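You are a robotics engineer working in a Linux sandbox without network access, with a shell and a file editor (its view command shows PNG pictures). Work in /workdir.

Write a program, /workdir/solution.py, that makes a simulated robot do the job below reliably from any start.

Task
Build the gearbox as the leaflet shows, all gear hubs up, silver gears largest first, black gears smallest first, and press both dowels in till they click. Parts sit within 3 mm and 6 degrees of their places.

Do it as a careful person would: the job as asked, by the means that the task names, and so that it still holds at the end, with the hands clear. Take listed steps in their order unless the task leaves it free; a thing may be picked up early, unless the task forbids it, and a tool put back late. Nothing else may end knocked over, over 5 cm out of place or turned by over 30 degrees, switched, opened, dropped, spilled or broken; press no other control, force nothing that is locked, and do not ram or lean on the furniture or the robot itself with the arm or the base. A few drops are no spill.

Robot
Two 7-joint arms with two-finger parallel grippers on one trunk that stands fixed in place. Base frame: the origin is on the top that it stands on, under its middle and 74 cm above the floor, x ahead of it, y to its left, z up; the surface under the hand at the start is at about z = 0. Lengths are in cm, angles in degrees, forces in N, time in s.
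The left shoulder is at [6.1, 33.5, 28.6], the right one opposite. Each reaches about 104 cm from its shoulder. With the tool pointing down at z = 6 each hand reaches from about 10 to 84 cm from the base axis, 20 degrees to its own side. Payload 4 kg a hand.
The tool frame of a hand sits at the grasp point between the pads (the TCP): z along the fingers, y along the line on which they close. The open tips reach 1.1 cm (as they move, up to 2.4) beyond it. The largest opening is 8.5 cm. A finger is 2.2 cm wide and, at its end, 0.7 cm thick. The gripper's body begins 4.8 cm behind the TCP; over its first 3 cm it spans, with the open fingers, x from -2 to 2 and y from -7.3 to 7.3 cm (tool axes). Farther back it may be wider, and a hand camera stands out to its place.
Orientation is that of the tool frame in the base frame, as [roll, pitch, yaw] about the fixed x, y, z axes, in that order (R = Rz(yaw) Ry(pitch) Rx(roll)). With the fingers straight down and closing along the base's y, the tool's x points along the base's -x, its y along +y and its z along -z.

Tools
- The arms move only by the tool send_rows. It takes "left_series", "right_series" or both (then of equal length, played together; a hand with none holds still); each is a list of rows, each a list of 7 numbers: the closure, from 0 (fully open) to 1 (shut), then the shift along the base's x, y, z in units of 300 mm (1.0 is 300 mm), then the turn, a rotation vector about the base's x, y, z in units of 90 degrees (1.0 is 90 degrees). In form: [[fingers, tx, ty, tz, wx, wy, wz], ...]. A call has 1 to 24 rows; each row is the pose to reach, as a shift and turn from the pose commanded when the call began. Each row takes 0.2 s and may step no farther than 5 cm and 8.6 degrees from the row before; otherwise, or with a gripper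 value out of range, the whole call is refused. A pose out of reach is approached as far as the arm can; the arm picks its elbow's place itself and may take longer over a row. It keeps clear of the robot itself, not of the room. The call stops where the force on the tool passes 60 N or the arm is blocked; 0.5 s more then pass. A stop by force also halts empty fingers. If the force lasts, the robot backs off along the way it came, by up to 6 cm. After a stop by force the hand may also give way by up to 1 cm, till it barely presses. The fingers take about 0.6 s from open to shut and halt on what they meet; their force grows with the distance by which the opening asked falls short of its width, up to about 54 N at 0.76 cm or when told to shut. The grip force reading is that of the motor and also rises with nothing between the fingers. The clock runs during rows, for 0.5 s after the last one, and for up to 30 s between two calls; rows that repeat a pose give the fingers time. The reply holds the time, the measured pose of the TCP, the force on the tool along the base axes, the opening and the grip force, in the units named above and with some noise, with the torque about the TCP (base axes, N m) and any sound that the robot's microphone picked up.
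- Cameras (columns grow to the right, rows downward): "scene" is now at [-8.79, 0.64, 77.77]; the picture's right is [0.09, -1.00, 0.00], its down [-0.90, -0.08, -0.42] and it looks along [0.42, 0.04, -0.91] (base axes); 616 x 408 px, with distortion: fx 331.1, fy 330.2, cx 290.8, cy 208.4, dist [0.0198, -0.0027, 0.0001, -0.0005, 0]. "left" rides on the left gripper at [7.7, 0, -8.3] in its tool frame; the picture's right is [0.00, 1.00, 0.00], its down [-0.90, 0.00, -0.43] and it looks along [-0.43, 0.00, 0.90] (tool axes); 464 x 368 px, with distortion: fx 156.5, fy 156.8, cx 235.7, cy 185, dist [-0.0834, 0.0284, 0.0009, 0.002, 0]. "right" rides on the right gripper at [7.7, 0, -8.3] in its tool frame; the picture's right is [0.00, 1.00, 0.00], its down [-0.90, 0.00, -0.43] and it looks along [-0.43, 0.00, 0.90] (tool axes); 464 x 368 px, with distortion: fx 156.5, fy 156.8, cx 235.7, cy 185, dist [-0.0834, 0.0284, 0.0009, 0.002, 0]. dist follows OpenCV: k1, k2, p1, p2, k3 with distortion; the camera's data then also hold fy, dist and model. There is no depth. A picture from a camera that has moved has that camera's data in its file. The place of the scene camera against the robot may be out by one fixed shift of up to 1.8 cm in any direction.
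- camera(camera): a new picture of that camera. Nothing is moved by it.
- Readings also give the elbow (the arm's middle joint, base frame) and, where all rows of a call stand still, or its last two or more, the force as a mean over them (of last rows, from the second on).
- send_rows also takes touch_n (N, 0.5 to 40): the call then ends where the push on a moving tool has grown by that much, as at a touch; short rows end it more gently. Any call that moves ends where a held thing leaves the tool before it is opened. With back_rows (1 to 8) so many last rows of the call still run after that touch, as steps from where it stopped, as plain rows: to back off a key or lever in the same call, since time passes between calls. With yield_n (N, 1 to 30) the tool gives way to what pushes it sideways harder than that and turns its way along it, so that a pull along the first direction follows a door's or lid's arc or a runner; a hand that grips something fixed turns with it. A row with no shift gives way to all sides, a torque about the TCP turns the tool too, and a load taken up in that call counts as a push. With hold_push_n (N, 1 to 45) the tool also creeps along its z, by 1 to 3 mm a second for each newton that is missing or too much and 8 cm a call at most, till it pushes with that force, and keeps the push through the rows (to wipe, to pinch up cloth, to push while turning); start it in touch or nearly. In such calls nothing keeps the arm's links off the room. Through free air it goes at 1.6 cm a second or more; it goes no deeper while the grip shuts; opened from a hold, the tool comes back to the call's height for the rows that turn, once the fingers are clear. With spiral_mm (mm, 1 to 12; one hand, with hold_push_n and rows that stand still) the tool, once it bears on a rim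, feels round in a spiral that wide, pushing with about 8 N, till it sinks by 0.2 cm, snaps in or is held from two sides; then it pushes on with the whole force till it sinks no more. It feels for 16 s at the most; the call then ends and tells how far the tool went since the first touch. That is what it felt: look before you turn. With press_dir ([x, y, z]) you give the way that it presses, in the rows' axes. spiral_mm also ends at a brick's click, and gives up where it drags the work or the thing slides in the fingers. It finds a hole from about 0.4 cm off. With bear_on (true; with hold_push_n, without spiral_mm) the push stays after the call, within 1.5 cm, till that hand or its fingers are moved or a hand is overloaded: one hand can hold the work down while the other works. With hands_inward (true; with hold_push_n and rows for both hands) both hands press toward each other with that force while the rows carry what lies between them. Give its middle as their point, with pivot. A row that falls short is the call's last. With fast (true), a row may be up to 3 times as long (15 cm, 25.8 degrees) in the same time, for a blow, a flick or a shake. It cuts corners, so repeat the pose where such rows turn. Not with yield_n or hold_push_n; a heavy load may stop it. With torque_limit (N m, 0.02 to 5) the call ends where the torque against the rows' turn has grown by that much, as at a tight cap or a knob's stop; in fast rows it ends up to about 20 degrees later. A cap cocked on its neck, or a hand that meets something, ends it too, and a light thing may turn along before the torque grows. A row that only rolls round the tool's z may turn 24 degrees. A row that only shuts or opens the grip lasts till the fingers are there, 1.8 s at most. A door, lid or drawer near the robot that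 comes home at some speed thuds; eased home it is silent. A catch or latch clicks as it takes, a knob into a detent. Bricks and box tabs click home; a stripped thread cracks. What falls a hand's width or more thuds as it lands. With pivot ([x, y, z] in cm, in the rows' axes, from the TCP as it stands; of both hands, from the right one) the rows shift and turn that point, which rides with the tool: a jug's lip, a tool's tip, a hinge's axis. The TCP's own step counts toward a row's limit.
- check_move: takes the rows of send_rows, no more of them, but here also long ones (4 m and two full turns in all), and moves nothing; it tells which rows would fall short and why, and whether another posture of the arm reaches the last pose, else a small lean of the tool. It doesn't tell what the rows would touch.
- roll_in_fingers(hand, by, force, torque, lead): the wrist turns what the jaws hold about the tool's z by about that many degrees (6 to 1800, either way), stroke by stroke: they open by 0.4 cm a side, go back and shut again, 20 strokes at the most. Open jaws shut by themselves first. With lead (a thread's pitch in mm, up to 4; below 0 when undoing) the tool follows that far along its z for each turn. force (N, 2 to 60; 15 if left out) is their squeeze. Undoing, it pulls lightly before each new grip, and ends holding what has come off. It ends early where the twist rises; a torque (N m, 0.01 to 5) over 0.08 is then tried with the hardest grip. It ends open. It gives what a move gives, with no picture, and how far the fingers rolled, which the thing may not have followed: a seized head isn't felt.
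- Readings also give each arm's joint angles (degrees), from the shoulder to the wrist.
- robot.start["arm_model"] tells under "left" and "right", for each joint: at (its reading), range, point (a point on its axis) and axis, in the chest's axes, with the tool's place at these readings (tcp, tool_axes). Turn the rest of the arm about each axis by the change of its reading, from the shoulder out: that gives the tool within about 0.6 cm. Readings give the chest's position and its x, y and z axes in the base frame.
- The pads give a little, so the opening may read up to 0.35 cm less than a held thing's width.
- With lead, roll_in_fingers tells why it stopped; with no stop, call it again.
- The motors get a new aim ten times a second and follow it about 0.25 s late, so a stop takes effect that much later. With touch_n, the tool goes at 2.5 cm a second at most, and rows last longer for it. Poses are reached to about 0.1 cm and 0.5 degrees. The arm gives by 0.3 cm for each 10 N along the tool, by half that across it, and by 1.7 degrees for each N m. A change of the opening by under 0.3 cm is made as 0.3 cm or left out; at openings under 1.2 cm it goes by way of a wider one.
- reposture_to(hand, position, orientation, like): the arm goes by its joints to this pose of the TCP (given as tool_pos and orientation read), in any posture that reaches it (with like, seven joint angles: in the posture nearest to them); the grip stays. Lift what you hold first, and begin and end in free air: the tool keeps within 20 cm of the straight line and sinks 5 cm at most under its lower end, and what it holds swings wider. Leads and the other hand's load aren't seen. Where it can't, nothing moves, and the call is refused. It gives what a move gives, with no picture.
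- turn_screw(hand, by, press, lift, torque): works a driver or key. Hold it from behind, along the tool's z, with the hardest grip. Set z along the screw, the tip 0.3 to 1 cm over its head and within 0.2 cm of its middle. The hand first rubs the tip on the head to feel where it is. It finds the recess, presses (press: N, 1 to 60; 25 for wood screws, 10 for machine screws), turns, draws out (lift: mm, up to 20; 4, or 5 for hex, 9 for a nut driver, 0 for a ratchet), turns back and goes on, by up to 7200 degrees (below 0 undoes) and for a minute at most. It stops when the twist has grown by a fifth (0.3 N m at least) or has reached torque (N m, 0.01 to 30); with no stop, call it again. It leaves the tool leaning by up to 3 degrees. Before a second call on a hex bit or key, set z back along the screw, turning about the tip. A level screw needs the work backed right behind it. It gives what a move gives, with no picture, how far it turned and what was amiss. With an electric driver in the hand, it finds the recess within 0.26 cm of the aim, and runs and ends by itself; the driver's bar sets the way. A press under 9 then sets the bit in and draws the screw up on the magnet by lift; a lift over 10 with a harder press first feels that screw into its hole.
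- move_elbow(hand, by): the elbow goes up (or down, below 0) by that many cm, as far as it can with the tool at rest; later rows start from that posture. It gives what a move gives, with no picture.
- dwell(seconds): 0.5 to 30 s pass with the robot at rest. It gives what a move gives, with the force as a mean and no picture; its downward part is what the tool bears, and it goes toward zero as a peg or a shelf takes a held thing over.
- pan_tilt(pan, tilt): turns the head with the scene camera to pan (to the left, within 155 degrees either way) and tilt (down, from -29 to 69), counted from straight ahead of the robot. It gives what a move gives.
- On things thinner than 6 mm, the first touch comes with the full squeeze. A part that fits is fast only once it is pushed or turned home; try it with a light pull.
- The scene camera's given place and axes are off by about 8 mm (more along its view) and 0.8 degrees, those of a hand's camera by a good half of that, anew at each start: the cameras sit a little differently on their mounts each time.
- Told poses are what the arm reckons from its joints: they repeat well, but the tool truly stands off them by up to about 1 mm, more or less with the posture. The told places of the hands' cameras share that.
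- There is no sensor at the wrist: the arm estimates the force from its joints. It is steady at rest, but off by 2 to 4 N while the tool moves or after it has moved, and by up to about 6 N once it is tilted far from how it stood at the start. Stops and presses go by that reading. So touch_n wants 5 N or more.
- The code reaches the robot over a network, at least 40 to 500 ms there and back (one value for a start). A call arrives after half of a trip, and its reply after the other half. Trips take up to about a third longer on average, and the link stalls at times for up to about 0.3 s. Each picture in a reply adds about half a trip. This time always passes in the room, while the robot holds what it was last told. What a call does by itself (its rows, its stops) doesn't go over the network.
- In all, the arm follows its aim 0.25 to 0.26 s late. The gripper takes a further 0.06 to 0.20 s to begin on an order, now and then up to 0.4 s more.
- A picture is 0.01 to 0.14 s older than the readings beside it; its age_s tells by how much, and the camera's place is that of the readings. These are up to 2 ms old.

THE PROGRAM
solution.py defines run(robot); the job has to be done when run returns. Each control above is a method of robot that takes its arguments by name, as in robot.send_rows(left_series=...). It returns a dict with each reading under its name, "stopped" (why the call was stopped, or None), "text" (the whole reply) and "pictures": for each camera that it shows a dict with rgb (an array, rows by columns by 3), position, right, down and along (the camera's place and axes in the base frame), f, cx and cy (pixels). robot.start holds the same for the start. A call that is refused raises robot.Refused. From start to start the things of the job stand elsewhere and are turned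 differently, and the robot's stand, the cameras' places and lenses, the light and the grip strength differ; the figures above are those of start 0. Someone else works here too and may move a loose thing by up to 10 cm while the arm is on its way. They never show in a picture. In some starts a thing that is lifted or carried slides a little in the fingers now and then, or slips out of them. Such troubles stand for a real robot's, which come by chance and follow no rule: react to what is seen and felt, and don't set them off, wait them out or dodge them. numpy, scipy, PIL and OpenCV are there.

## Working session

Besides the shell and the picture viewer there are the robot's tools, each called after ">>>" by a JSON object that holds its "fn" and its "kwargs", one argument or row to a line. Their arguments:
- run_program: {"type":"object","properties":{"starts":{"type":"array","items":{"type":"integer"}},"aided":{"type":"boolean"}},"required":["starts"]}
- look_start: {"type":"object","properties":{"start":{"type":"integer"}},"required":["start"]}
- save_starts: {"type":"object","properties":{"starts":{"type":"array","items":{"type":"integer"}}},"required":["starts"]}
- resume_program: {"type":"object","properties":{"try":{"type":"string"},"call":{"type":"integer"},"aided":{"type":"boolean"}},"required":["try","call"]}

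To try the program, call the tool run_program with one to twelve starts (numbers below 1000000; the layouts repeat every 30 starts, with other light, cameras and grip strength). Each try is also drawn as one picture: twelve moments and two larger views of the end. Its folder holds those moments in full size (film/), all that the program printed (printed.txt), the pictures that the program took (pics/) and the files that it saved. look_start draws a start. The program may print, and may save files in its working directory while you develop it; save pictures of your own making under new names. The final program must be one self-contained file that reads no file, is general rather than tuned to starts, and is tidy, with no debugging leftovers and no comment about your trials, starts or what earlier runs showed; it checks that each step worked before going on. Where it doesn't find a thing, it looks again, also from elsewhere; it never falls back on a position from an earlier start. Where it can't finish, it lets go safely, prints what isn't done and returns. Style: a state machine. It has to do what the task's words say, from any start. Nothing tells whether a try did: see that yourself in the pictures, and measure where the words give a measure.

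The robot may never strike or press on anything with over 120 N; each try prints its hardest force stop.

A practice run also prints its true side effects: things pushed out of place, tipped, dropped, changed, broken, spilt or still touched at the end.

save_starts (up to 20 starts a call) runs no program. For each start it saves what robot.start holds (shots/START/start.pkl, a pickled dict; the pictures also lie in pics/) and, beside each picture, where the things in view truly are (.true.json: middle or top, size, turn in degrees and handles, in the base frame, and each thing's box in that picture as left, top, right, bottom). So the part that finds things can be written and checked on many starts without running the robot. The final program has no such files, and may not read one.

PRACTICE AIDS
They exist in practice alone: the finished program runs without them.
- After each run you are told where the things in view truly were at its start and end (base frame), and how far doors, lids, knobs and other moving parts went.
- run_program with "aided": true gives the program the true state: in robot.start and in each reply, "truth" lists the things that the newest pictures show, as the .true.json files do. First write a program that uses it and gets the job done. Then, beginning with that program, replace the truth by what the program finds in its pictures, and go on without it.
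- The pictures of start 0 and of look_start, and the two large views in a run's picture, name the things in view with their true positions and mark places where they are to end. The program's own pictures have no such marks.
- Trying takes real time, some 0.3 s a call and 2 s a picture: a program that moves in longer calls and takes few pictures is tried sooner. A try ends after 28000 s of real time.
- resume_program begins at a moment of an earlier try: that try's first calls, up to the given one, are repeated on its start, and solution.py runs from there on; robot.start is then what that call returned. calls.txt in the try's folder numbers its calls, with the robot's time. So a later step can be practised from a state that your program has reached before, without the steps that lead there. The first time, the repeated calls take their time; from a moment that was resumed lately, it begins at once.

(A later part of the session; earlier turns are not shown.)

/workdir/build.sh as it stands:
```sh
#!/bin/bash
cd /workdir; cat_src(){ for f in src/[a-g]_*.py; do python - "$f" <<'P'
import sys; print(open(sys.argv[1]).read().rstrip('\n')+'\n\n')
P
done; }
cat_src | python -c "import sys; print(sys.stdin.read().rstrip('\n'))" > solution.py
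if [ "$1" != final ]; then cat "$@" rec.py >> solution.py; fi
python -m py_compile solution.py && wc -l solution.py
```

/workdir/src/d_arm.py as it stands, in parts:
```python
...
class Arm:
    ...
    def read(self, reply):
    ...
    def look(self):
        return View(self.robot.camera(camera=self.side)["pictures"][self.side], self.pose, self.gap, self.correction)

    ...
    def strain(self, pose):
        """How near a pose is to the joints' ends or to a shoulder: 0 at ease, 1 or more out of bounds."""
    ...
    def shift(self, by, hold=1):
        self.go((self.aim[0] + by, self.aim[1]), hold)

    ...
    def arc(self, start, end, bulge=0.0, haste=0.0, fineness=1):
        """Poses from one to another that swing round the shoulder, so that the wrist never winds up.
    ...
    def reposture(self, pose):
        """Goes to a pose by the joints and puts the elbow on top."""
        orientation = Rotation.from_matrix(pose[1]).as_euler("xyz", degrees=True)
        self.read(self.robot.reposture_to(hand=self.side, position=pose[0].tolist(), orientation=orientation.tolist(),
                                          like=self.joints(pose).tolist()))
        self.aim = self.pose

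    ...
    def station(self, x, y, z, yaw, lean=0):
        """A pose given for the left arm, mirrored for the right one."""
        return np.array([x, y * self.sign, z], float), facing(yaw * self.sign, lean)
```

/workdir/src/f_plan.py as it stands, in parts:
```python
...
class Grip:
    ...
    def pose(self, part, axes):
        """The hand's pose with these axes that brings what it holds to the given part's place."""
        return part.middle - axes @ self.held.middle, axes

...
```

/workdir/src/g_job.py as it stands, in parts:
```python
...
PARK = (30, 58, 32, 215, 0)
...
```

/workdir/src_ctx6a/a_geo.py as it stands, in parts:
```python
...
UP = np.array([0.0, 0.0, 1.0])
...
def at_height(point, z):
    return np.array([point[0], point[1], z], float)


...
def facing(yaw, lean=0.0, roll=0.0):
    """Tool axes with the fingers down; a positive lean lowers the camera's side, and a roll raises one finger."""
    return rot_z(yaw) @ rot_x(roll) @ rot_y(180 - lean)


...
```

```bash
cd /workdir; cat > x1.py <<'E'


def rows_for(arm,path):
    p,A=arm.aim
    return [[0.5,*map(float,(q-p)/30),*map(float,Rotation.from_matrix(B@A.T).as_rotvec(degrees=True)/90)] for q,B in path]
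class Job(Job):
    def run(s):
        for arm in s.arms:
            arm.shift(UP*(36-arm.position[2])); arm.reposture(arm.station(*PARK))
        L,R=s.arms; first=True
        def check(arm,pose,tag):
            nonlocal first
            top=at_height(pose[0],14),pose[1]; way=arm.arc(arm.aim,top); way=way[::math.ceil(len(way)/20)]+[top,pose]
            try: r=s.robot.check_move(**{arm.side+'_series':rows_for(arm,way)})
            except s.robot.Refused as e: return print(tag,'refused',e)
            if first: print({k:v for k,v in r.items() if k!='pictures' and k!='truth'}); first=False
            print(tag,len(way),'%.2f'%arm.strain(pose),r['text'][:150].replace('\n',' '))
        def at(c,yaw,lean): A=facing(yaw,lean); return np.array([*c,.12])-A@(.5*np.sign(lean),0,2.35),A
        for yaw,lean in((120,34),(105,34),(90,40),(75,46),(60,46)): check(R,at((1.1,-25.6),yaw,lean),('R ratchet',yaw,lean))
        for arm,yaw,lean in((R,120,0),(L,0,24),(L,270,24),(L,290,12)): check(arm,at((.3,10.2),yaw,lean),(arm.side,'gear',yaw,lean))
        for z in (5,25):
          for x in (12,8,4): check(R,(np.array([x,0,z],float),facing(0)),('pole',x,z))
E
python - <<'E'
exec(open('/workdir/src/a_geo.py').read()); print(facing(120)[:,0], facing(180)[:,0])
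E
```

```text
[ 5.00000000e-01 -8.66025404e-01 -1.22464680e-16] [ 1.0000000e+00 -1.2246468e-16 -1.2246468e-16]
```

```bash
cd /workdir; python - <<'E'
s=open('x1.py').read()
s=s.replace("((120,34),(105,34),(90,40),(75,46),(60,46))","((300,34),(285,34),(270,40),(255,46),(240,46))").replace("((R,120,0),(L,0,24),(L,270,24),(L,290,12))","((R,300,0),(L,76,24),(L,110,24),(L,135,34))").replace("facing(0)),('pole'","facing(180)),('pole'")
open('x1.py','w').write(s)
E
./build.sh x1.py
```

```text
1856 solution.py
```

>>> {"fn": "run_program", "kwargs": {
  "starts": [130],
  "aided": true
}}

```text
start 130: the program ran to its end; ended at 23 s after 19 calls; force stops 0; side effects: none; picture: runs/031_start130/film.png
truly, at the start (base frame, cm): black mainshaft middle [43.5, -8.7, 6.7], turned -94.0 degrees; silver layshaft middle [43.2, -13.7, 6.0], turned -94.0 degrees; short kick spindle middle [28.5, -23.8, 3.8], turned -103.0 degrees; largest silver gear middle [14.1, 7.1, 0.8], turned -103.0 degrees; large silver gear middle [51.7, 31.3, 0.8], turned -125.0 degrees; medium silver gear middle [13.4, 21.6, 0.8], turned 89.0 degrees; small silver gear middle [42.6, 12.1, 0.8], turned 89.0 degrees; small black gear middle [14.5, -9.5, 0.8], turned 169.0 degrees; medium black gear middle [37.0, 27.5, 0.8], turned 175.0 degrees; large black gear middle [35.4, 38.9, 0.8], turned 75.0 degrees; kick pinion middle [47.3, -34.8, 0.8], turned 106.0 degrees; kick ratchet middle [1.1, -25.6, 0.5], turned -25.0 degrees; sealed bearing middle [42.6, 6.3, 0.5], turned -8.0 degrees; sealed bearing middle [13.3, -24.7, 0.5], turned 102.0 degrees; hollow dowel middle [31.1, -37.6, 0.6], turned -125.0 degrees; hollow dowel middle [42.2, -4.9, 0.6], turned -59.0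 degrees
truly, at the end (base frame, cm): black mainshaft middle [43.5, -8.7, 6.7], turned -94.0 degrees; silver layshaft middle [43.2, -13.7, 6.0], turned -94.0 degrees; short kick spindle middle [28.5, -23.8, 3.8], turned -103.0 degrees; largest silver gear middle [14.1, 7.1, 0.8], turned -103.0 degrees; large silver gear middle [51.7, 31.3, 0.8], turned -125.0 degrees; medium silver gear middle [13.4, 21.6, 0.8], turned 89.0 degrees; small silver gear middle [42.6, 12.1, 0.8], turned 89.0 degrees; small black gear middle [14.5, -9.5, 0.8], turned 169.0 degrees; medium black gear middle [37.0, 27.5, 0.8], turned 175.0 degrees; large black gear middle [35.4, 38.9, 0.8], turned 75.0 degrees; kick pinion middle [47.3, -34.8, 0.8], turned 106.0 degrees; kick ratchet middle [1.1, -25.6, 0.5], turned -25.0 degrees; sealed bearing middle [42.6, 6.3, 0.5], turned -8.0 degrees; sealed bearing middle [13.3, -24.7, 0.5], turned 102.0 degrees; hollow dowel middle [31.1, -37.6, 0.6], turned -125.0 degrees; hollow dowel middle [42.2, -4.9, 0.6], turned -59.0 degrees
{'stopped': None, 'text': 'every row is in reach', 'every row is in reach': ''}
('R ratchet', 300, 34) 18 0.97 every row is in reach
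('R ratchet', 285, 34) 18 0.98 every row is in reach
('R ratchet', 270, 40) 18 0.91 every row is in reach
('R ratchet', 255, 46) 18 0.90 every row is in reach
('R ratchet', 240, 46) 17 0.96 right hand would fall short: row 16, 17 (row 16: the arm would meet the robot's body; short by 0.4 cm and 1.0 degrees; another posture of the arm reac
('right', 'gear', 300, 0) 19 0.75 every row is in reach
('left', 'gear', 76, 24) 16 0.69 left hand would fall short: row 14, 15, 16 (row 14: the arm would meet the robot's body; short by 1.0 cm and 2.0 degrees; no clear posture reaches the
('left', 'gear', 110, 24) 16 0.71 left hand would fall short: row 16 (row 16: the arm would meet the robot's body; short by 2.4 cm and 0.0 degrees; no clear posture reaches the last po
('left', 'gear', 135, 34) 16 0.67 left hand would fall short: row 15, 16 (row 15: the arm would meet the robot's body; short by 1.2 cm and 2.0 degrees; no clear posture reaches the las
('pole', 12, 5) 14 0.89 every row is in reach
('pole', 8, 5) 15 0.90 every row is in reach
('pole', 4, 5) 15 0.90 right hand would fall short: row 15 (row 15: the arm would meet the robot's body; short by 9.0 cm and 0.0 degrees; no clear posture reaches the last p
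('pole', 12, 25) 14 0.55 every row is in reach
('pole', 8, 25) 15 0.60 every row is in reach
('pole', 4, 25) 15 0.65 every row is in reach
time 19.1 calls 19 pics 0 cpu 0
```

```bash
cd /workdir && ls && wc -l src/* && cat build.sh && cat src/a_geo.py src/b_model.py
```

```text
__pycache__
a.txt
b.txt
build.sh
cam0.py
cases.pk
dev.py
dow.pk
ed.py
fk.py
fk2.py
fk3.py
fk4.py
fk5.py
fk6.py
fk7.py
h.py
h2.py
h3.py
h4.py
h5.py
h6.py
lib0.py
lib1.py
log.sh
m1.py
m10.py
m11.py
m12.py
m13.py
m14.py
m15.py
m2.py
m2a.txt
m2b.txt
m3.py
m4.py
m5.py
m6.py
m7.py
m8.py
m9.py
mv.sh
only_survey.py
pics
rec.py
runs
s1.py
shots
solution.py
src
src_ctx3
src_ctx4
src_ctx6a
start0
survey_t.py
t.py
t1.py
t2.py
t3.py
t4.py
t5.py
tab.py
tp.py
tp2.py
tp3.py
v
x1.py
  103 src/a_geo.py
  239 src/b_model.py
  236 src/c_view.py
  186 src/d_arm.py
  401 src/e_room.py
  199 src/f_plan.py
  412 src/g_job.py
 1776 total
#!/bin/bash
cd /workdir; cat_src(){ for f in src/[a-g]_*.py; do python - "$f" <<'P'
import sys; print(open(sys.argv[1]).read().rstrip('\n')+'\n\n')
P
done; }
cat_src | python -c "import sys; print(sys.stdin.read().rstrip('\n'))" > solution.py
if [ "$1" != final ]; then cat "$@" rec.py >> solution.py; fi
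python -m py_compile solution.py && wc -l solution.py
"""Builds the gearbox: shafts, gears, ratchet and bearings in the leaflet's order, then the two dowels.

Lengths are in cm, angles in degrees and forces in N; places are in the robot's base frame.
"""
import math
from collections import Counter
from contextlib import suppress
from dataclasses import dataclass, replace
from enum import Enum
from functools import lru_cache

import cv2
import numpy as np
from scipy.optimize import least_squares, linear_sum_assignment
from scipy.spatial.transform import Rotation

UP = np.array([0.0, 0.0, 1.0])


# ---------------------------------------------------------------- geometry

def rot_z(angle):
    c, s = math.cos(math.radians(angle)), math.sin(math.radians(angle))
    return np.array([[c, -s, 0], [s, c, 0], [0, 0, 1.0]])


def rot_y(angle):
    c, s = math.cos(math.radians(angle)), math.sin(math.radians(angle))
    return np.array([[c, 0, s], [0, 1.0, 0], [-s, 0, c]])


def rot_x(angle):
    c, s = math.cos(math.radians(angle)), math.sin(math.radians(angle))
    return np.array([[1.0, 0, 0], [0, c, -s], [0, s, c]])


def turn(vector):
    return Rotation.from_rotvec(vector, degrees=True).as_matrix()


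def wrap(angle):
    return (angle + 180) % 360 - 180


def unit(vector):
    return vector / np.maximum(np.linalg.norm(vector, axis=-1, keepdims=True), 1e-9)


def heading(vector):
    return math.degrees(math.atan2(vector[1], vector[0]))


def at_height(point, z):
    return np.array([point[0], point[1], z], float)


def apart(a, b):
    """Distance between two points as seen from above."""
    return math.hypot(a[0] - b[0], a[1] - b[1])


def facing(yaw, lean=0.0, roll=0.0):
    """Tool axes with the fingers down; a positive lean lowers the camera's side, and a roll raises one finger."""
    return rot_z(yaw) @ rot_x(roll) @ rot_y(180 - lean)


def raised(pose, by):
    return pose[0] + UP * by, pose[1]


def backed(pose, by):
    """The pose drawn back along its fingers."""
    return pose[0] - pose[1][:, 2] * by, pose[1]


def placed(points, pose):
    """Points given in the tool's axes, in the base frame."""
    return pose[0] + points @ pose[1].T


def circle(radius, z=0.0, count=24):
    a = np.linspace(0, 2 * np.pi, count, endpoint=False)
    return np.stack([radius * np.cos(a), radius * np.sin(a), np.full(count, z)], -1)


def lattice(*axes):
    """All combinations of the values on the axes, one to a row."""
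    return np.stack(np.meshgrid(*axes, indexing="ij"), -1).reshape(-1, len(axes)).astype(float)


@dataclass
class Frame:
    """A place on the table and a turn about the vertical."""
    origin: np.ndarray
    yaw: float

    def to_base(self, points):
        return self.origin + np.asarray(points, float) @ rot_z(self.yaw).T

    def to_local(self, points):
        return (np.asarray(points, float) - self.origin) @ rot_z(self.yaw)


# ---------------------------------------------------------------- the gearbox

# The case's frame has its origin under the layshaft's seat and its y toward the crank.
SEAT_Z, RIM_Z, BOSS_Z, PLATE_Z = 4.2, 5.2, 6.2, 0.85
PLACES = {"kick": (-1.632, -4.46), "lay": (0.0, 0.0), "main": (0.0, 4.2),
          "near boss": (-5.083, 7.943), "far boss": (2.751, -5.288)}
CRANK = (0.402, 12.591)
LUGS = [(-5.931, 0.006), (-2.581, -8.491), (5.956, 1.769), (5.953, 8.123), (3.484, 17.16), (-4.046, 15.849)]
RIM = [(-5.3, 0), (-5.2, -4.5), (-4.7, -6.1), (-3.5, -7.4), (-1.1, -7.95), (0.5, -7.2), (4.7, -2.8), (5.3, -1.3),
       (5.35, 13), (4.9, 14.8), (3.4, 16.6), (0.3, 17.5), (-2.6, 16.4), (-4.1, 14.3), (-4.55, 12.5)]
PLATE = [(-6.95, -10.05), (6.85, -10.05), (6.85, 19.7), (-6.95, 19.7)]
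BOLTS = [(x, y) for x in (-5.95, 5.95) for y in (-9.1, 18.8)]
# Round marks on the case: the middle, a radius where it gets darker outward and one where it gets brighter.
MARKS = ([((*PLACES[name], SEAT_Z), 0.877, 1.244) for name in ("kick", "lay", "main")]
         + [((*CRANK, 3.8), 1.64, 2.224)]
         + [((*PLACES[name], BOSS_Z), 1.04, 0.668) for name in ("near boss", "far boss")]
         + [((*lug, RIM_Z), 0.683, 0.301) for lug in LUGS])
RACK_SIZE = (21.0, 5.2, 2.6)


@dataclass(frozen=True)
class Kind:
    """A part as a stack of discs, each a radius and the height of its top, and where it belongs."""
    name: str
    form: str
    colour: str
    discs: tuple
    bore: float
    place: str
    seated: float

    @property
    def length(self):
        return self.discs[-1][1]

    @property
    def radius(self):
        return max(radius for radius, _ in self.discs)

    @property
    def is_rod(self):
        return self.form in ("shaft", "dowel")

    @property
    def is_even(self):
        """Whether its two ends are alike."""
        return len(self.discs) == 1

    @property
    def lying_slope(self):
        """The rise of its axis when it lies on its side; a shaft rests on its collar and its upper end."""
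        radius, top = max(self.discs)
        return math.degrees(math.atan2(self.discs[-1][0] - radius, self.length - top))

    @property
    def entry(self):
        """The height at which its lower end meets what takes it."""
        if self.is_rod:
            return SEAT_Z if self.form == "shaft" else BOSS_Z
        return next(shaft.seated + shaft.length for shaft in STEPS[0] if shaft.place == self.place)

    def radius_at(self, heights):
        radii, tops = zip(*self.discs)
        return np.append(radii, 0)[np.searchsorted(tops, heights)] * (np.asarray(heights) >= 0)


def shaft(name, colour, collar, shoulder, length, place):
    return Kind(name, "shaft", colour, ((0.58, 1.9), collar, (0.7, shoulder), (0.58, length)), 0, place, 2.33)


def gear(name, colour, diameter, place, seated):
    return Kind(name, "gear", colour, ((diameter / 2, 1.0), (1.125, 1.6)), 0.73, place, seated)


def bearing(place):
    return Kind("sealed bearing", "bearing", "orange", ((1.6, 1.0),), 0.62, place, 10.9)


def dowel(place):
    return Kind("hollow dowel", "dowel", "silver", ((0.6, 2.4),), 0.38, place, 5.2)


# The leaflet's steps 2 to 8; within a step the order is free.
STEPS = [
    [shaft("short kick spindle", "brass", (1.05, 2.15), 5.1, 7.5, "kick"),
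     shaft("silver layshaft", "silver", (1.05, 2.15), 8.57, 10.5, "lay"),
     shaft("black mainshaft", "black", (1.3, 3.75), 8.57, 11.9, "main")],
    [gear("kick pinion", "brass", 3.7, "kick", 4.5), gear("largest silver gear", "silver", 5.6, "lay", 4.5)],
    [Kind("kick ratchet", "ring", "black", ((1.4, 1.0),), 0.73, "kick", 6.1),
     gear("small black gear", "black", 3.3, "main", 6.1), gear("large silver gear", "silver", 4.9, "lay", 6.1)],
    [gear("medium black gear", "black", 4.0, "main", 7.7), gear("medium silver gear", "silver", 4.2, "lay", 7.7)],
    [gear("large black gear", "black", 4.7, "main", 9.3), gear("small silver gear", "silver", 3.5, "lay", 9.3)],
    [bearing("main"), bearing("lay")],
    [dowel("near boss"), dowel("far boss")],
]
KINDS = [kind for step in STEPS for kind in step]


@dataclass(eq=False)
class Part:
    """A part somewhere: the middle of its lower end, and its axis from there to the upper end."""
    kind: Kind
    foot: np.ndarray
    axis: np.ndarray

    def at(self, height):
        return self.foot + self.axis * height

    @property
    def middle(self):
        return self.at(self.kind.length / 2)

    def moved(self, shift, rotation=np.eye(3)):
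        """The part shifted, and turned about its middle."""
        axis = rotation @ self.axis
        return Part(self.kind, self.middle + shift - axis * self.kind.length / 2, axis)

    def flipped(self):
        return Part(self.kind, self.at(self.kind.length), -self.axis)

    def in_tool(self, pose):
        return Part(self.kind, (self.foot - pose[0]) @ pose[1], self.axis @ pose[1])

    def in_base(self, pose):
        return Part(self.kind, placed(self.foot, pose), pose[1] @ self.axis)

    def across(self, toward):
        """Two unit vectors square to the axis, the first as near to the given direction as it can be."""
        toward = toward + np.array([1e-4, 2e-4, 0])
        first = unit(toward - self.axis * (toward @ self.axis))
        return first, np.cross(self.axis, first)

    def skin(self, spacing=0.3):
        """Points all over its outside."""
        frame, bottom, points = np.array([*self.across(UP), self.axis]), 0.0, []
        for radius, top in self.kind.discs:
            count = math.ceil(2 * math.pi * radius / spacing)
            points += [circle(radius, z, count) for z in np.linspace(bottom, top, math.ceil((top - bottom) / spacing) + 1)]
            points += [circle(r, z, count) for r in np.arange(0, radius, spacing) for z in (bottom, top)]
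            bottom = top
        return self.foot + np.concatenate(points) @ frame

    def hides(self, points, eye):
        """Which points it hides from the eye."""
        depths = np.r_[0.12:1:0.12, 1:self.kind.length + 2 * self.kind.radius:0.25]
        ray = points[..., None, :] + unit(eye - points)[..., None, :] * depths[:, None] - self.foot
        height = ray @ self.axis
        off = np.linalg.norm(ray - height[..., None] * self.axis, axis=-1)
        return ((off < self.kind.radius_at(height) - 0.03) & (off >= self.kind.bore)).any(-1)

    def pattern(self, eye):
        """How the eye sees it, as short lines of five points each: its edges, and lines across a lying rod's plain back."""
        near, aside = self.across(eye - self.middle)
        kind, edges, plain, bottom = self.kind, [], [], 0.0
        distance, spread = (eye - self.middle) @ near, np.linspace(-0.4, 0.4, 5)

        def on_skin(radius, angle, height):
            angle, height = (np.broadcast_to(value, 5)[:, None] for value in (angle, height))
            return self.foot + radius * (np.cos(angle) * near + np.sin(angle) * aside) + height * self.axis

        def ring(radius, height):
            count = 12 if radius > 1.2 else 8 if radius > 0.65 else 6
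            return [on_skin(radius, (k + spread) * 2 * np.pi / count, height) for k in range(count)]

        for radius, top in kind.discs if kind.is_rod else kind.discs[:1]:
            edges += ring(radius, bottom) + ring(radius, top)
            if distance > 2 * radius and top - bottom > 0.8:
                count, graze = math.ceil((top - bottom) / 1.3), math.acos(radius / distance)
                edges += [on_skin(radius, side * graze, bottom + (k + 0.5 + spread) * (top - bottom) / count)
                          for k in range(count) for side in (-1, 1)]
            if radius < 1 and abs(self.axis[2]) < 0.7 and distance > 0.7 * np.linalg.norm(eye - self.middle):
                plain += [on_skin(radius, math.atan2(aside[2], near[2]) / 2 + spread, height)
                          for height in np.arange(bottom + 0.5, top - 0.45, 0.35)]
            bottom = top
        upper_end = kind.length * ((eye - self.middle) @ self.axis > 0)
        for radius in (kind.bore,) * (kind.bore > 0) + (0.9, 1.3) * (kind.form == "bearing"):
            edges += ring(radius, upper_end)
        lines, is_edge = np.array(edges + plain), np.arange(len(edges + plain)) < len(edges)
        showing = ~self.hides(lines, eye).any(1)
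        return lines[showing], is_edge[showing]


def standing(kind, point, up=1):
    """The part on end at a point of whatever bears it."""
    return Part(kind, np.array(point, float) + UP * kind.length * (up < 0), UP * up)


def lying(kind, middle, direction):
    """The part on its side on the table."""
    radius, top = max(kind.discs)
    axis = (rot_z(direction) @ rot_y(-kind.lying_slope))[:, 0]
    middle = at_height(middle, radius + axis[2] * (kind.length / 2 - top))
    return Part(kind, middle - axis * kind.length / 2, axis)


def at_rest(part):
    """How a part that is let go so comes to lie on the table."""
    if part.kind.is_rod and abs(part.axis[2]) < 0.7:
        return lying(part.kind, part.middle, heading(part.axis))
    return standing(part.kind, at_height(part.middle, 0), np.sign(part.axis[2]))


# ---------------------------------------------------------------- the gripper's shape

WIDEST = 8.53
PALM = 4.8


def tip_reach(gap):
    """How far the fingertips stand beyond the grasp point."""
    return float(np.interp(gap, [0, 1.25, 2.93, 4.24, 5.52, 6.85, WIDEST], [2.45, 2.47, 2.40, 2.26, 2.03, 1.73, 1.12]))


def hand_prisms(gap):
    """Pads, links and palm in the tool's axes: each an anticlockwise outline in y and z, and its half width in x."""
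    inner, tip = gap / 2, tip_reach(gap)
    pad = [(inner, tip), (inner, tip - 3.9), (inner + 1.3, tip - 3.9), (inner + 1.3, tip - 0.7), (inner + 0.7, tip)]
    link = [(inner + 0.1, tip - 3.9), (0.9, -8), (4, -10), (5.8 + gap * 0.18, -7.4), (inner + 2.9, tip - 4.3)]
    palm = [(-2, -PALM), (-4.3, -7), (-4.3, -10), (4.3, -10), (4.3, -7), (2, -PALM)]
    fingers = [(np.array(pad), 1.1), (np.array(link), 1.9)]
    return fingers + [(outline[::-1] * (-1, 1), width) for outline, width in fingers] + [(np.array(palm), 2.0)]


@lru_cache(None)
def hand_points(gap):
    """Points on the outside of the gripper, its camera and the wrist, in the tool's axes."""
    points = []
    for corners, half_width in hand_prisms(gap):
        for a, b in zip(corners, np.roll(corners, -1, 0)):
            line = np.linspace(a, b, math.ceil(np.linalg.norm(b - a) / 0.7), endpoint=False)
            points += [np.c_[np.full(len(line), x), line] for x in np.linspace(-half_width, half_width, 5)]
    points += [circle(3.8, z, 24) for z in np.arange(-10, -20, -1.5)] + [circle(4.7, z, 16) for z in range(-20, -36, -3)]
    points.append(lattice([6.2, 7, 7.9, 8.8, 9.6], [-1.5, -0.75, 0, 0.75, 1.5], [-8.1, -11.5]))
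    points.append(lattice([4.2, 5.2], [-0.5, 0.5], [-10.3]))
    points.append(lattice([4, 6, 8.4], np.linspace(-4.6, 4.6, 9), [-13.2, -17.5]))
    points.append(lattice([-5.2], [-2, 0, 2], [-8.5, -12]))
    return np.concatenate(points)
```

```bash
cd /workdir && cat src/c_view.py
```

```text
# ---------------------------------------------------------------- pictures

MAT = np.array([0.27, 0.37, 0.29])      # the green mat's colour; every picture is balanced on it
GLINT = 0.5                             # what is brighter than this is a highlight, and has no edges of its own
MOUNT = np.array([7.7, 0, -8.3])        # about where a hand's camera rides, in the tool's axes


class View:
    """A hand camera's picture, with what is needed to look up points of the room in it."""

    def __init__(self, picture, pose, gap, correction):
        left, _, right = np.linalg.svd(np.array([picture["right"], picture["down"], picture["along"]], float).T)
        self.told = placed(MOUNT, pose), left @ right
        self.focal = np.array([picture["f"], picture["fy"]], float)
        self.middle = np.array([picture["cx"], picture["cy"]], float)
        self.dist = picture["dist"]
        self.pose, self.gap = pose, gap
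        self.rgb = cv2.GaussianBlur(np.asarray(picture["rgb"], np.float32) / 255, (0, 0), 0.6)
        self.grey = self.rgb.mean(2)
        green = (np.log(self.rgb + 0.03) @ (-1, 2, -1) > 0.27) & (self.grey > 0.12)
        mat = np.median(self.rgb[green], 0) if green.sum() > 500 else MAT
        self.colour = (self.rgb * MAT / mat).astype(np.float32)
        tone = np.log((self.colour + 0.03) / (MAT + 0.03)).astype(np.float32)
        shade = tone.mean(2) - cv2.blur(cv2.morphologyEx(tone.mean(2), cv2.MORPH_CLOSE, np.ones((21, 21))), (5, 5))
        self.oddness = np.maximum(np.linalg.norm(tone[..., 1:2] - tone[..., ::2], axis=-1) / 0.36, -1.5 * shade - 0.25)
        dulled = self.colour / np.maximum(self.colour.mean(2, keepdims=True) / GLINT, 1)
        self.features = dulled + 2 * (dulled - dulled.mean(2, keepdims=True))
        self.correct(correction)

    def correct(self, correction):
        """Moves the camera on its mount by a shift and a turn in its own axes."""
        position, axes = self.told
        self.position, self.axes = position + axes @ correction[:3], axes @ turn(correction[3:])

    def project(self, points):
        local = (np.asarray(points, float) - self.position) @ self.axes
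        depth = np.maximum(local[..., 2], 1e-3)
        x, y = np.clip(local[..., 0] / depth, -3, 3), np.clip(local[..., 1] / depth, -3, 3)
        k1, k2, p1, p2, k3 = self.dist
        r2 = x * x + y * y
        radial = 1 + r2 * (k1 + r2 * (k2 + r2 * k3))
        bent = np.stack([x * radial + 2 * p1 * x * y + p2 * (r2 + 2 * x * x),
                         y * radial + 2 * p2 * x * y + p1 * (r2 + 2 * y * y)], -1)
        return bent * self.focal + self.middle

    def sample(self, image, pixels):
        flat = np.asarray(pixels, np.float32).reshape(-1, 2)
        padded = np.resize(flat, (-(-len(flat) // 256), 256, 2))
        values = cv2.remap(image, padded, None, cv2.INTER_LINEAR, borderMode=cv2.BORDER_REPLICATE)
        return values.reshape(-1, *image.shape[2:])[:len(flat)].reshape(pixels.shape[:-1] + image.shape[2:])

    def in_picture(self, pixels):
        rows, columns = self.grey.shape
        return ((pixels > 3) & (pixels < (columns - 4, rows - 4))).all(-1)

    def beside_hand(self, points):
        """Which points show in the part of the picture that the gripper never covers."""
        pixels = self.project(points)
        x, y = np.moveaxis((pixels - self.middle) / self.focal, -1, 0)
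        return self.in_picture(pixels) & (y < 0.1 + 0.45 * np.maximum(np.abs(x) - 0.45 - self.gap / 25, 0))

    def behind_hand(self, points):
        """Which points the gripper hides, or are out of the picture."""
        position, axes = self.pose
        start, eye = (points - position) @ axes, (self.position - position) @ axes
        hidden = ~self.in_picture(self.project(points))
        for corners, half_width in hand_prisms(self.gap):
            sides = np.roll(corners, -1, 0) - corners
            normals = unit(np.c_[np.zeros(len(sides)), sides[:, 1], -sides[:, 0]])
            limits = (normals[:, 1:] * corners).sum(1)
            normals, limits = np.r_[normals, [[1, 0, 0], [-1, 0, 0]]], np.r_[limits, half_width, half_width] + 0.12
            room, rate = limits - start @ normals.T, (eye - start) @ normals.T
            crossing = room / np.where(np.abs(rate) < 1e-9, 1e-9, rate)
            enters, leaves = np.where(rate < 0, crossing, 0).max(-1), np.where(rate >= 0, crossing, 1).min(-1)
            hidden |= np.maximum(enters, 0) < np.minimum(leaves, 1)
        return hidden

    def cm_per_pixel(self, point):
        return float((point - self.position) @ self.axes[:, 2]) / self.focal[0]


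def find_case(view):
    """The case's frame, from the bright rim and the dark rings of its seats, and how well they match."""
    scale, reach = 4, 22
    ground = lattice(np.arange(-5, 75, 1 / scale), np.arange(-50, 50, 1 / scale), [RIM_Z]).reshape(80 * scale, -1, 3)
    image = np.log(view.sample(view.grey, view.project(ground)) + 0.05)
    ridges = np.clip(image - cv2.GaussianBlur(image, (0, 0), 2.5), -0.25, 0.25) * view.beside_hand(ground)
    best = (-1.0, None)
    for yaw in np.arange(-60, 60, 1.5):
        def cell(points):
            return np.round(((np.array(points) @ rot_z(yaw)[:2, :2].T)[..., ::-1] + reach) * scale * 16).astype(np.int32)
        drawing = np.zeros((2 * reach * scale,) * 2, np.uint8)
        cv2.polylines(drawing, [cell(RIM)], True, 255, 1, cv2.LINE_AA, 4)
        for middle, darker, brighter in MARKS:
            radius = brighter + 0.3 if brighter > darker else (brighter + darker) / 2
            cv2.circle(drawing, cell(middle[:2]).tolist(), round(radius * scale * 16), 255, 1, cv2.LINE_AA, 4)
        drawing = cv2.GaussianBlur(drawing.astype(np.float32), (0, 0), 0.8)
        drawing -= cv2.GaussianBlur(drawing, (0, 0), 2.5)
        match = cv2.matchTemplate(ridges.astype(np.float32), drawing / drawing.clip(0).sum(), cv2.TM_CCORR)
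        _, score, _, (column, row) = cv2.minMaxLoc(match)
        if score > best[0]:
            best = score, Frame(at_height(ground[row, column] + reach, 0), yaw)
    return best


def mark_contrast(view, mark, middles):
    """How clearly the picture shows this mark of the case at each of the middles."""
    _, darker, brighter = mark
    step = 0.8 * view.cm_per_pixel(middles[0])
    rings = np.stack([circle(r) for r in (darker - step, darker + step, brighter + step, max(brighter - step, 0))])
    grey = view.sample(view.grey, view.project(middles[:, None, None] + rings))
    rise = np.concatenate([grey[:, 0] - grey[:, 1], grey[:, 2] - grey[:, 3]], 1)
    return (rise / np.sqrt(np.abs(rise) + 0.02)).mean(1)


def sight_marks(view, case, reach=1.2):
    """Pairs of a mark's place on the case and its pixel, for the marks that the picture shows clearly."""
    marks = [mark for mark in MARKS if view.beside_hand(case.to_base(mark[0] + circle(mark[1]))).all()]
    shifts = lattice(*[np.arange(-reach, reach + 0.01, 0.1)] * 2, [0])
    total = sum(mark_contrast(view, mark, case.to_base(mark[0]) + shifts) for mark in marks)
    sights = []
    for mark in marks:
        middle = case.to_base(mark[0]) + shifts[np.argmax(total)]
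        for step in (0.06, 0.012):
            middles = middle + lattice(*[np.arange(-6, 7) * step] * 2, [0])
            contrast = mark_contrast(view, mark, middles)
            middle = middles[np.argmax(contrast)]
        if contrast.max() > 0.1:
            sights.append((mark[0], view.project(middle)))
    return sights


def calibrate(views, case, correction):
    """Fits the case's frame and the camera's true seat on its mount; also gives the typical miss in pixels."""
    sights = [(view, *map(np.array, zip(*found))) for view in views if len(found := sight_marks(view, case)) > 3]
    if len(sights) < 3:
        return case, correction, math.inf

    def misses(x):
        for view in views:
            view.correct(x[3:])
        frame = Frame(at_height(x, 0), x[2])
        return np.concatenate([(view.project(frame.to_base(places)) - pixels).ravel() for view, places, pixels in sights])

    x = least_squares(lambda x: np.r_[misses(x) / 0.4, x[3:] / 0.5], np.r_[case.origin[:2], case.yaw, correction],
                      loss="soft_l1").x
    return Frame(at_height(x, 0), x[2]), x[3:], float(np.median(np.abs(misses(x))))


def pattern_match(view, lines, is_edge, width):
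    """How well a pattern (..., line, point, 3) lies on the picture: the colour changes across edges, and only there."""
    pixels = view.project(lines)
    along = unit(np.gradient(pixels, axis=-2))
    step = width * np.stack([along[..., 1], -along[..., 0]], -1)
    change = (view.sample(view.features, pixels + step) - view.sample(view.features, pixels - step)).mean(-2)
    strength = np.linalg.norm(change, axis=-1)
    strength /= strength + 0.25
    clutter = np.maximum(strength[..., ~is_edge] - 0.12, 0).sum(-1) / max((~is_edge).sum(), 4)
    return strength[..., is_edge].mean(-1) - 1.2 * clutter


def fit(part, views, freedoms, hidden=None):
    """The part shifted and turned till its edges lie on those in the pictures, and how well they then match.

    Each freedom is a shift and a turn (six numbers): the most by which the part may be off in that way.
    """
    freedoms, score = np.array(freedoms, float), 0.0
    pixel = min(view.cm_per_pixel(part.middle) for view in views)
    lever = math.hypot(part.kind.length / 2, part.kind.radius)
    spans = (np.linalg.norm(freedoms[:, :3], axis=1) + np.radians(np.linalg.norm(freedoms[:, 3:], axis=1)) * lever) / pixel
    most = {1: 40, 2: 14, 3: 6}.get(len(freedoms), 2)
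    while True:
        counts = np.clip(np.ceil(spans), 3 if most > 2 else 2, most)
        moves = lattice(*[np.arange(-n, n + 1) / n for n in counts]) @ freedoms
        rotations, total, count = turn(moves[:, 3:]), 0, 0
        for view in views:
            lines, is_edge = part.pattern(view.position)
            showing = ~(view.behind_hand(lines) | (hidden is not None and hidden(lines, view.position))).any(1)
            lines, is_edge = lines[showing], is_edge[showing]
            if is_edge.any():
                moved = (lines - part.middle).reshape(-1, 3) @ rotations.transpose(0, 2, 1) + part.middle + moves[:, None, :3]
                width = max(1.0, 0.7 * (spans / counts).max())
                total += is_edge.sum() * pattern_match(view, moved.reshape(len(moves), *lines.shape), is_edge, width)
                count += is_edge.sum()
        if count < 5:
            return part, 0.0
        best = np.argmax(total)
        part, score = part.moved(moves[best, :3], rotations[best]), float(total[best] / count)
        if (spans / counts).max() < 0.2:
            return part, score
        shrink = np.minimum(1.3 / counts, 0.6)
        freedoms, spans = freedoms * shrink[:, None], spans * shrink


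def slide(direction, by):
    return np.r_[np.array(direction) * by, 0, 0, 0]


def swivel(axis, by):
    return np.r_[0, 0, 0, np.array(axis) * by]


def on_table(by):
    return [slide((1, 0, 0), by), slide((0, 1, 0), by)]


def out_of_place(part, view):
    """Whether the holding hand's picture shows the part clearly off the place where it should be."""
    closing = view.pose[1][:, 1]
    aside = np.cross(closing, unit(part.middle - view.position))
    swinging = part.kind.form == "shaft"
    near = fit(part, [view], [slide(aside, 0.2)] + [swivel(closing, 1)] * swinging)[1]
    far = fit(part, [view], [slide(aside, 1.2)] + [swivel(closing, 12)] * swinging)[1]
    return far > near + 0.03


def right_way_up(part, views, margin=0.0):
    """A gear as it is or turned over, whichever has its bore where slanting pictures show it."""
    def bore_match(way):
        matches = []
        for view in views:
            teeth = fit(replace(way, kind=replace(way.kind, bore=0)), [view], on_table(0.6))[0]
            lines, is_edge = replace(teeth, kind=way.kind).pattern(view.position)
            matches.append(pattern_match(view, lines[-8:], is_edge[-8:], 1.0))
        return np.mean(matches)

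    if part.kind.form == "gear" and views and bore_match(part.flipped()) > bore_match(part) + margin:
        return part.flipped()
    return part


def gauge(part, view):
    """A held shaft's true place, from the holding hand's picture while its foot touches the table."""
    closing = view.pose[1][:, 1]
    along = np.cross(UP, closing)
    return fit(part.moved(-UP * part.foot[2]), [view], [slide(along, 1.5), swivel(closing, 14)])[0]
```

```bash
cd /workdir && cat src/d_arm.py
```

```text
# ---------------------------------------------------------------- arms

# Points of a hand, and how far each has to stay from the upright bases of the arms.
KEEP_OFF = [((0, 0, 0), 9.0), ((0, 0, -9), 14.0), ((7, 0, -13), 14.0), ((0, 0, -30), 18.0)]


class Mishap(Exception):
    """A step did not go as planned."""


class Dropped(Mishap):
    """The part has left the fingers."""


class Arm:
    """One arm with its gripper and camera. A pose is a pair of the grasp point and the tool's axes."""

    def __init__(self, robot, side):
        self.robot, self.side = robot, side
        self.sign = 1 if side == "left" else -1
        self.shoulder = np.array([6.1, 33.4 * self.sign, 28.6])
        self.correction = np.zeros(6)
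        self.other = self.case = None
        self.closure = 0.0
        self.loaded = False
        self.read(robot.start)
        self.aim = self.pose

    def read(self, reply):
        def value(name):
            return reply[f"{self.side}_{name}"]
        self.position = np.array(value("tool_pos"), float)
        self.axes = Rotation.from_euler("xyz", value("orientation"), degrees=True).as_matrix()
        self.pose = self.position, self.axes
        self.force = np.array(value("ft_force"), float)
        self.gap = value("finger_gap")
        self.angles = value("joint angles")
        self.text = reply.get("text") or ""

    def look(self):
        return View(self.robot.camera(camera=self.side)["pictures"][self.side], self.pose, self.gap, self.correction)

    def joints(self, pose):
        """The joint angles for a pose with the elbow on top, or None where it is out of reach."""
        upper, fore = 42.1, 31.4
        wrist = pose[0] - 30.95 * pose[1][:, 2] - self.shoulder
        bend = (wrist @ wrist - upper ** 2 - fore ** 2) / (2 * upper * fore)
        if abs(bend) > 1:
            return None
        elbow = math.acos(bend)
        lift = (math.atan2(math.hypot(wrist[0], wrist[1]), wrist[2])
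                - math.atan2(fore * math.sin(elbow), upper + fore * bend))
        hand = (rot_z(heading(wrist)) @ rot_y(math.degrees(lift + elbow))).T @ pose[1] @ rot_z(180)
        return np.array([-self.sign * heading(wrist), math.degrees(lift), 0, math.degrees(elbow),
                         self.sign * heading(hand[:, 2]), math.degrees(math.acos(np.clip(hand[2, 2], -1, 1))),
                         self.sign * heading((-hand[2, 0], hand[2, 1]))])

    def strain(self, pose):
        """How near a pose is to the joints' ends or to a shoulder: 0 at ease, 1 or more out of bounds."""
        angles = self.joints(pose)
        if angles is None:
            return math.inf
        nearness = max(room / apart(placed(np.array(point), pose), arm.shoulder)
                       for point, room in KEEP_OFF for arm in (self, self.other))
        return max(abs(angles[0]) / 150, abs(angles[3] - 84) / 57, abs(angles[4]) / 130, abs(angles[5] - 64) / 46,
                   abs(angles[6]) / 145, nearness)

    def effort(self, *poses):
        """A cost for the most strained of the poses."""
        strain = max(map(self.strain, poses))
        return math.inf if strain >= 1 else 45 * max(strain - 0.78, 0) ** 2 + 0.5 * strain

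    def trespass(self, point):
        """A cost for working on the other arm's side of the table."""
        return 0.05 * max(-self.sign * point[1], 0)

    def follow(self, path, hold=1, **options):
        """Goes through the poses; True where a touch or a search ended the move."""
        path = list(path) + [path[-1]] * hold
        while path:
            (position, axes), rows, last = self.aim, [], np.zeros(6)
            while path and len(rows) < 24 and np.linalg.norm(last[3:]) < 150:
                row = np.r_[path[0][0] - position, Rotation.from_matrix(path[0][1] @ axes.T).as_rotvec(degrees=True)]
                steps = math.ceil(max(np.linalg.norm(row[:3] - last[:3]) / 4.5, np.linalg.norm(row[3:] - last[3:]) / 8.4))
                if steps > 1:
                    row = last + (row - last) / steps
                else:
                    path.pop(0)
                rows.append([self.closure, *map(float, row[:3] / 30), *map(float, row[3:] / 90)])
                last = row
            self.aim = position + last[:3], turn(last[3:]) @ axes
            if self.take_in(self.robot.send_rows(**{f"{self.side}_series": rows}, **options), feeling=bool(options)):
                return True
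        return False

    def take_in(self, reply, feeling):
        """Reads the reply to a move, and raises what went wrong in it."""
        self.read(reply)
        stopped, short = reply["stopped"], "out of reach" in self.text
        if short or stopped and "row's line" not in self.text:
            self.other.read(reply)
            self.aim, self.other.aim = self.pose, self.other.pose
        if self.loaded and (self.gap < 0.5 or "left the tool" in self.text):
            self.loaded = False
            raise Dropped("it slipped out of the fingers")
        if short or stopped and (not feeling or "its limit" in stopped):
            raise Mishap(f"the {self.side} arm stopped short: {stopped or 'out of reach'}")
        return bool(stopped)

    def go(self, pose, hold=1):
        self.follow([pose], hold)

    def shift(self, by, hold=1):
        self.go((self.aim[0] + by, self.aim[1]), hold)

    def rise_to(self, z):
        self.shift(UP * max(z - self.aim[0][2], 0))

    def settle(self, path):
        """Goes through poses to rest at the last one, in free air; a miss there means that the aim was misjudged."""
        self.follow(path, hold=3)
        if np.linalg.norm(self.position - self.aim[0]) > 0.17:
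            self.aim = self.position, self.aim[1]
            self.follow(path[-1:], hold=3)

    def feel(self, goal, touch):
        """Goes straight to a position; True where a touch of that force ended the move."""
        start, axes = self.aim
        if not self.follow([(goal, axes)], hold=2, touch_n=touch):
            return False
        way = unit(goal - start)
        self.aim = start + way * ((self.position - start) @ way), axes
        return True

    def feel_down(self, z, touch):
        return self.feel(at_height(self.aim[0], z), touch)

    def feel_round(self):
        """Searches in a spiral till what it holds sinks in."""
        self.follow([self.aim], hold=3, hold_push_n=10, spiral_mm=5, press_dir=[0, 0, -1])
        self.aim = self.pose

    def grip(self, gap):
        """Sets the opening; 0 is the hardest grip."""
        self.loaded = False
        self.closure = float(np.clip(1 - gap / WIDEST, 0, 1))
        self.go(self.aim, hold=2)

    def polar(self, pose):
        """A pose as its bearing and distance from the shoulder, its height, and the hand's turn, lean and roll there."""
        position, axes = pose
        bearing, yaw = heading(position - self.shoulder), heading((axes[1, 1], -axes[0, 1]))
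        roll = math.degrees(math.asin(axes[2, 1]))
        along = rot_x(-roll) @ rot_z(-yaw) @ axes[:, 2]
        return np.array([bearing, apart(position, self.shoulder), position[2], wrap(yaw - bearing + 180),
                         heading((-along[2], along[0])), roll])

    def arc(self, start, end, bulge=0.0, haste=0.0, fineness=1):
        """Poses from one to another that swing round the shoulder, so that the wrist never winds up.

        The way bulges outward by so much, and with haste the hand takes on its new lean earlier.
        """
        a, b = self.polar(start), self.polar(end)
        d = b - a
        length = np.linalg.norm([math.radians(d[0]) * max(a[1], b[1]), abs(d[1]) + 2 * abs(bulge), d[2]])
        shares = np.linspace(0, 1, fineness * math.ceil(max(1, length / 3.5, math.hypot(d[0] + d[3], d[4], d[5]) / 7.5)) + 1)
        steps = a + np.outer(shares, d) + np.outer(np.sin(np.pi * shares), (0, bulge, 0, 0, haste * d[4], 0))
        return [(at_height(self.shoulder + rot_z(bearing)[:, 0] * distance, z), facing(twist + bearing - 180, lean, roll))
                for bearing, distance, z, twist, lean, roll in steps]

    def reposture(self, pose):
        """Goes to a pose by the joints and puts the elbow on top."""
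        orientation = Rotation.from_matrix(pose[1]).as_euler("xyz", degrees=True)
        self.read(self.robot.reposture_to(hand=self.side, position=pose[0].tolist(), orientation=orientation.tolist(),
                                          like=self.joints(pose).tolist()))
        self.aim = self.pose

    def raise_elbow(self):
        if abs(self.angles[2]) > 35:
            self.read(self.robot.move_elbow(hand=self.side, by=20))

    def station(self, x, y, z, yaw, lean=0):
        """A pose given for the left arm, mirrored for the right one."""
        return np.array([x, y * self.sign, z], float), facing(yaw * self.sign, lean)
```

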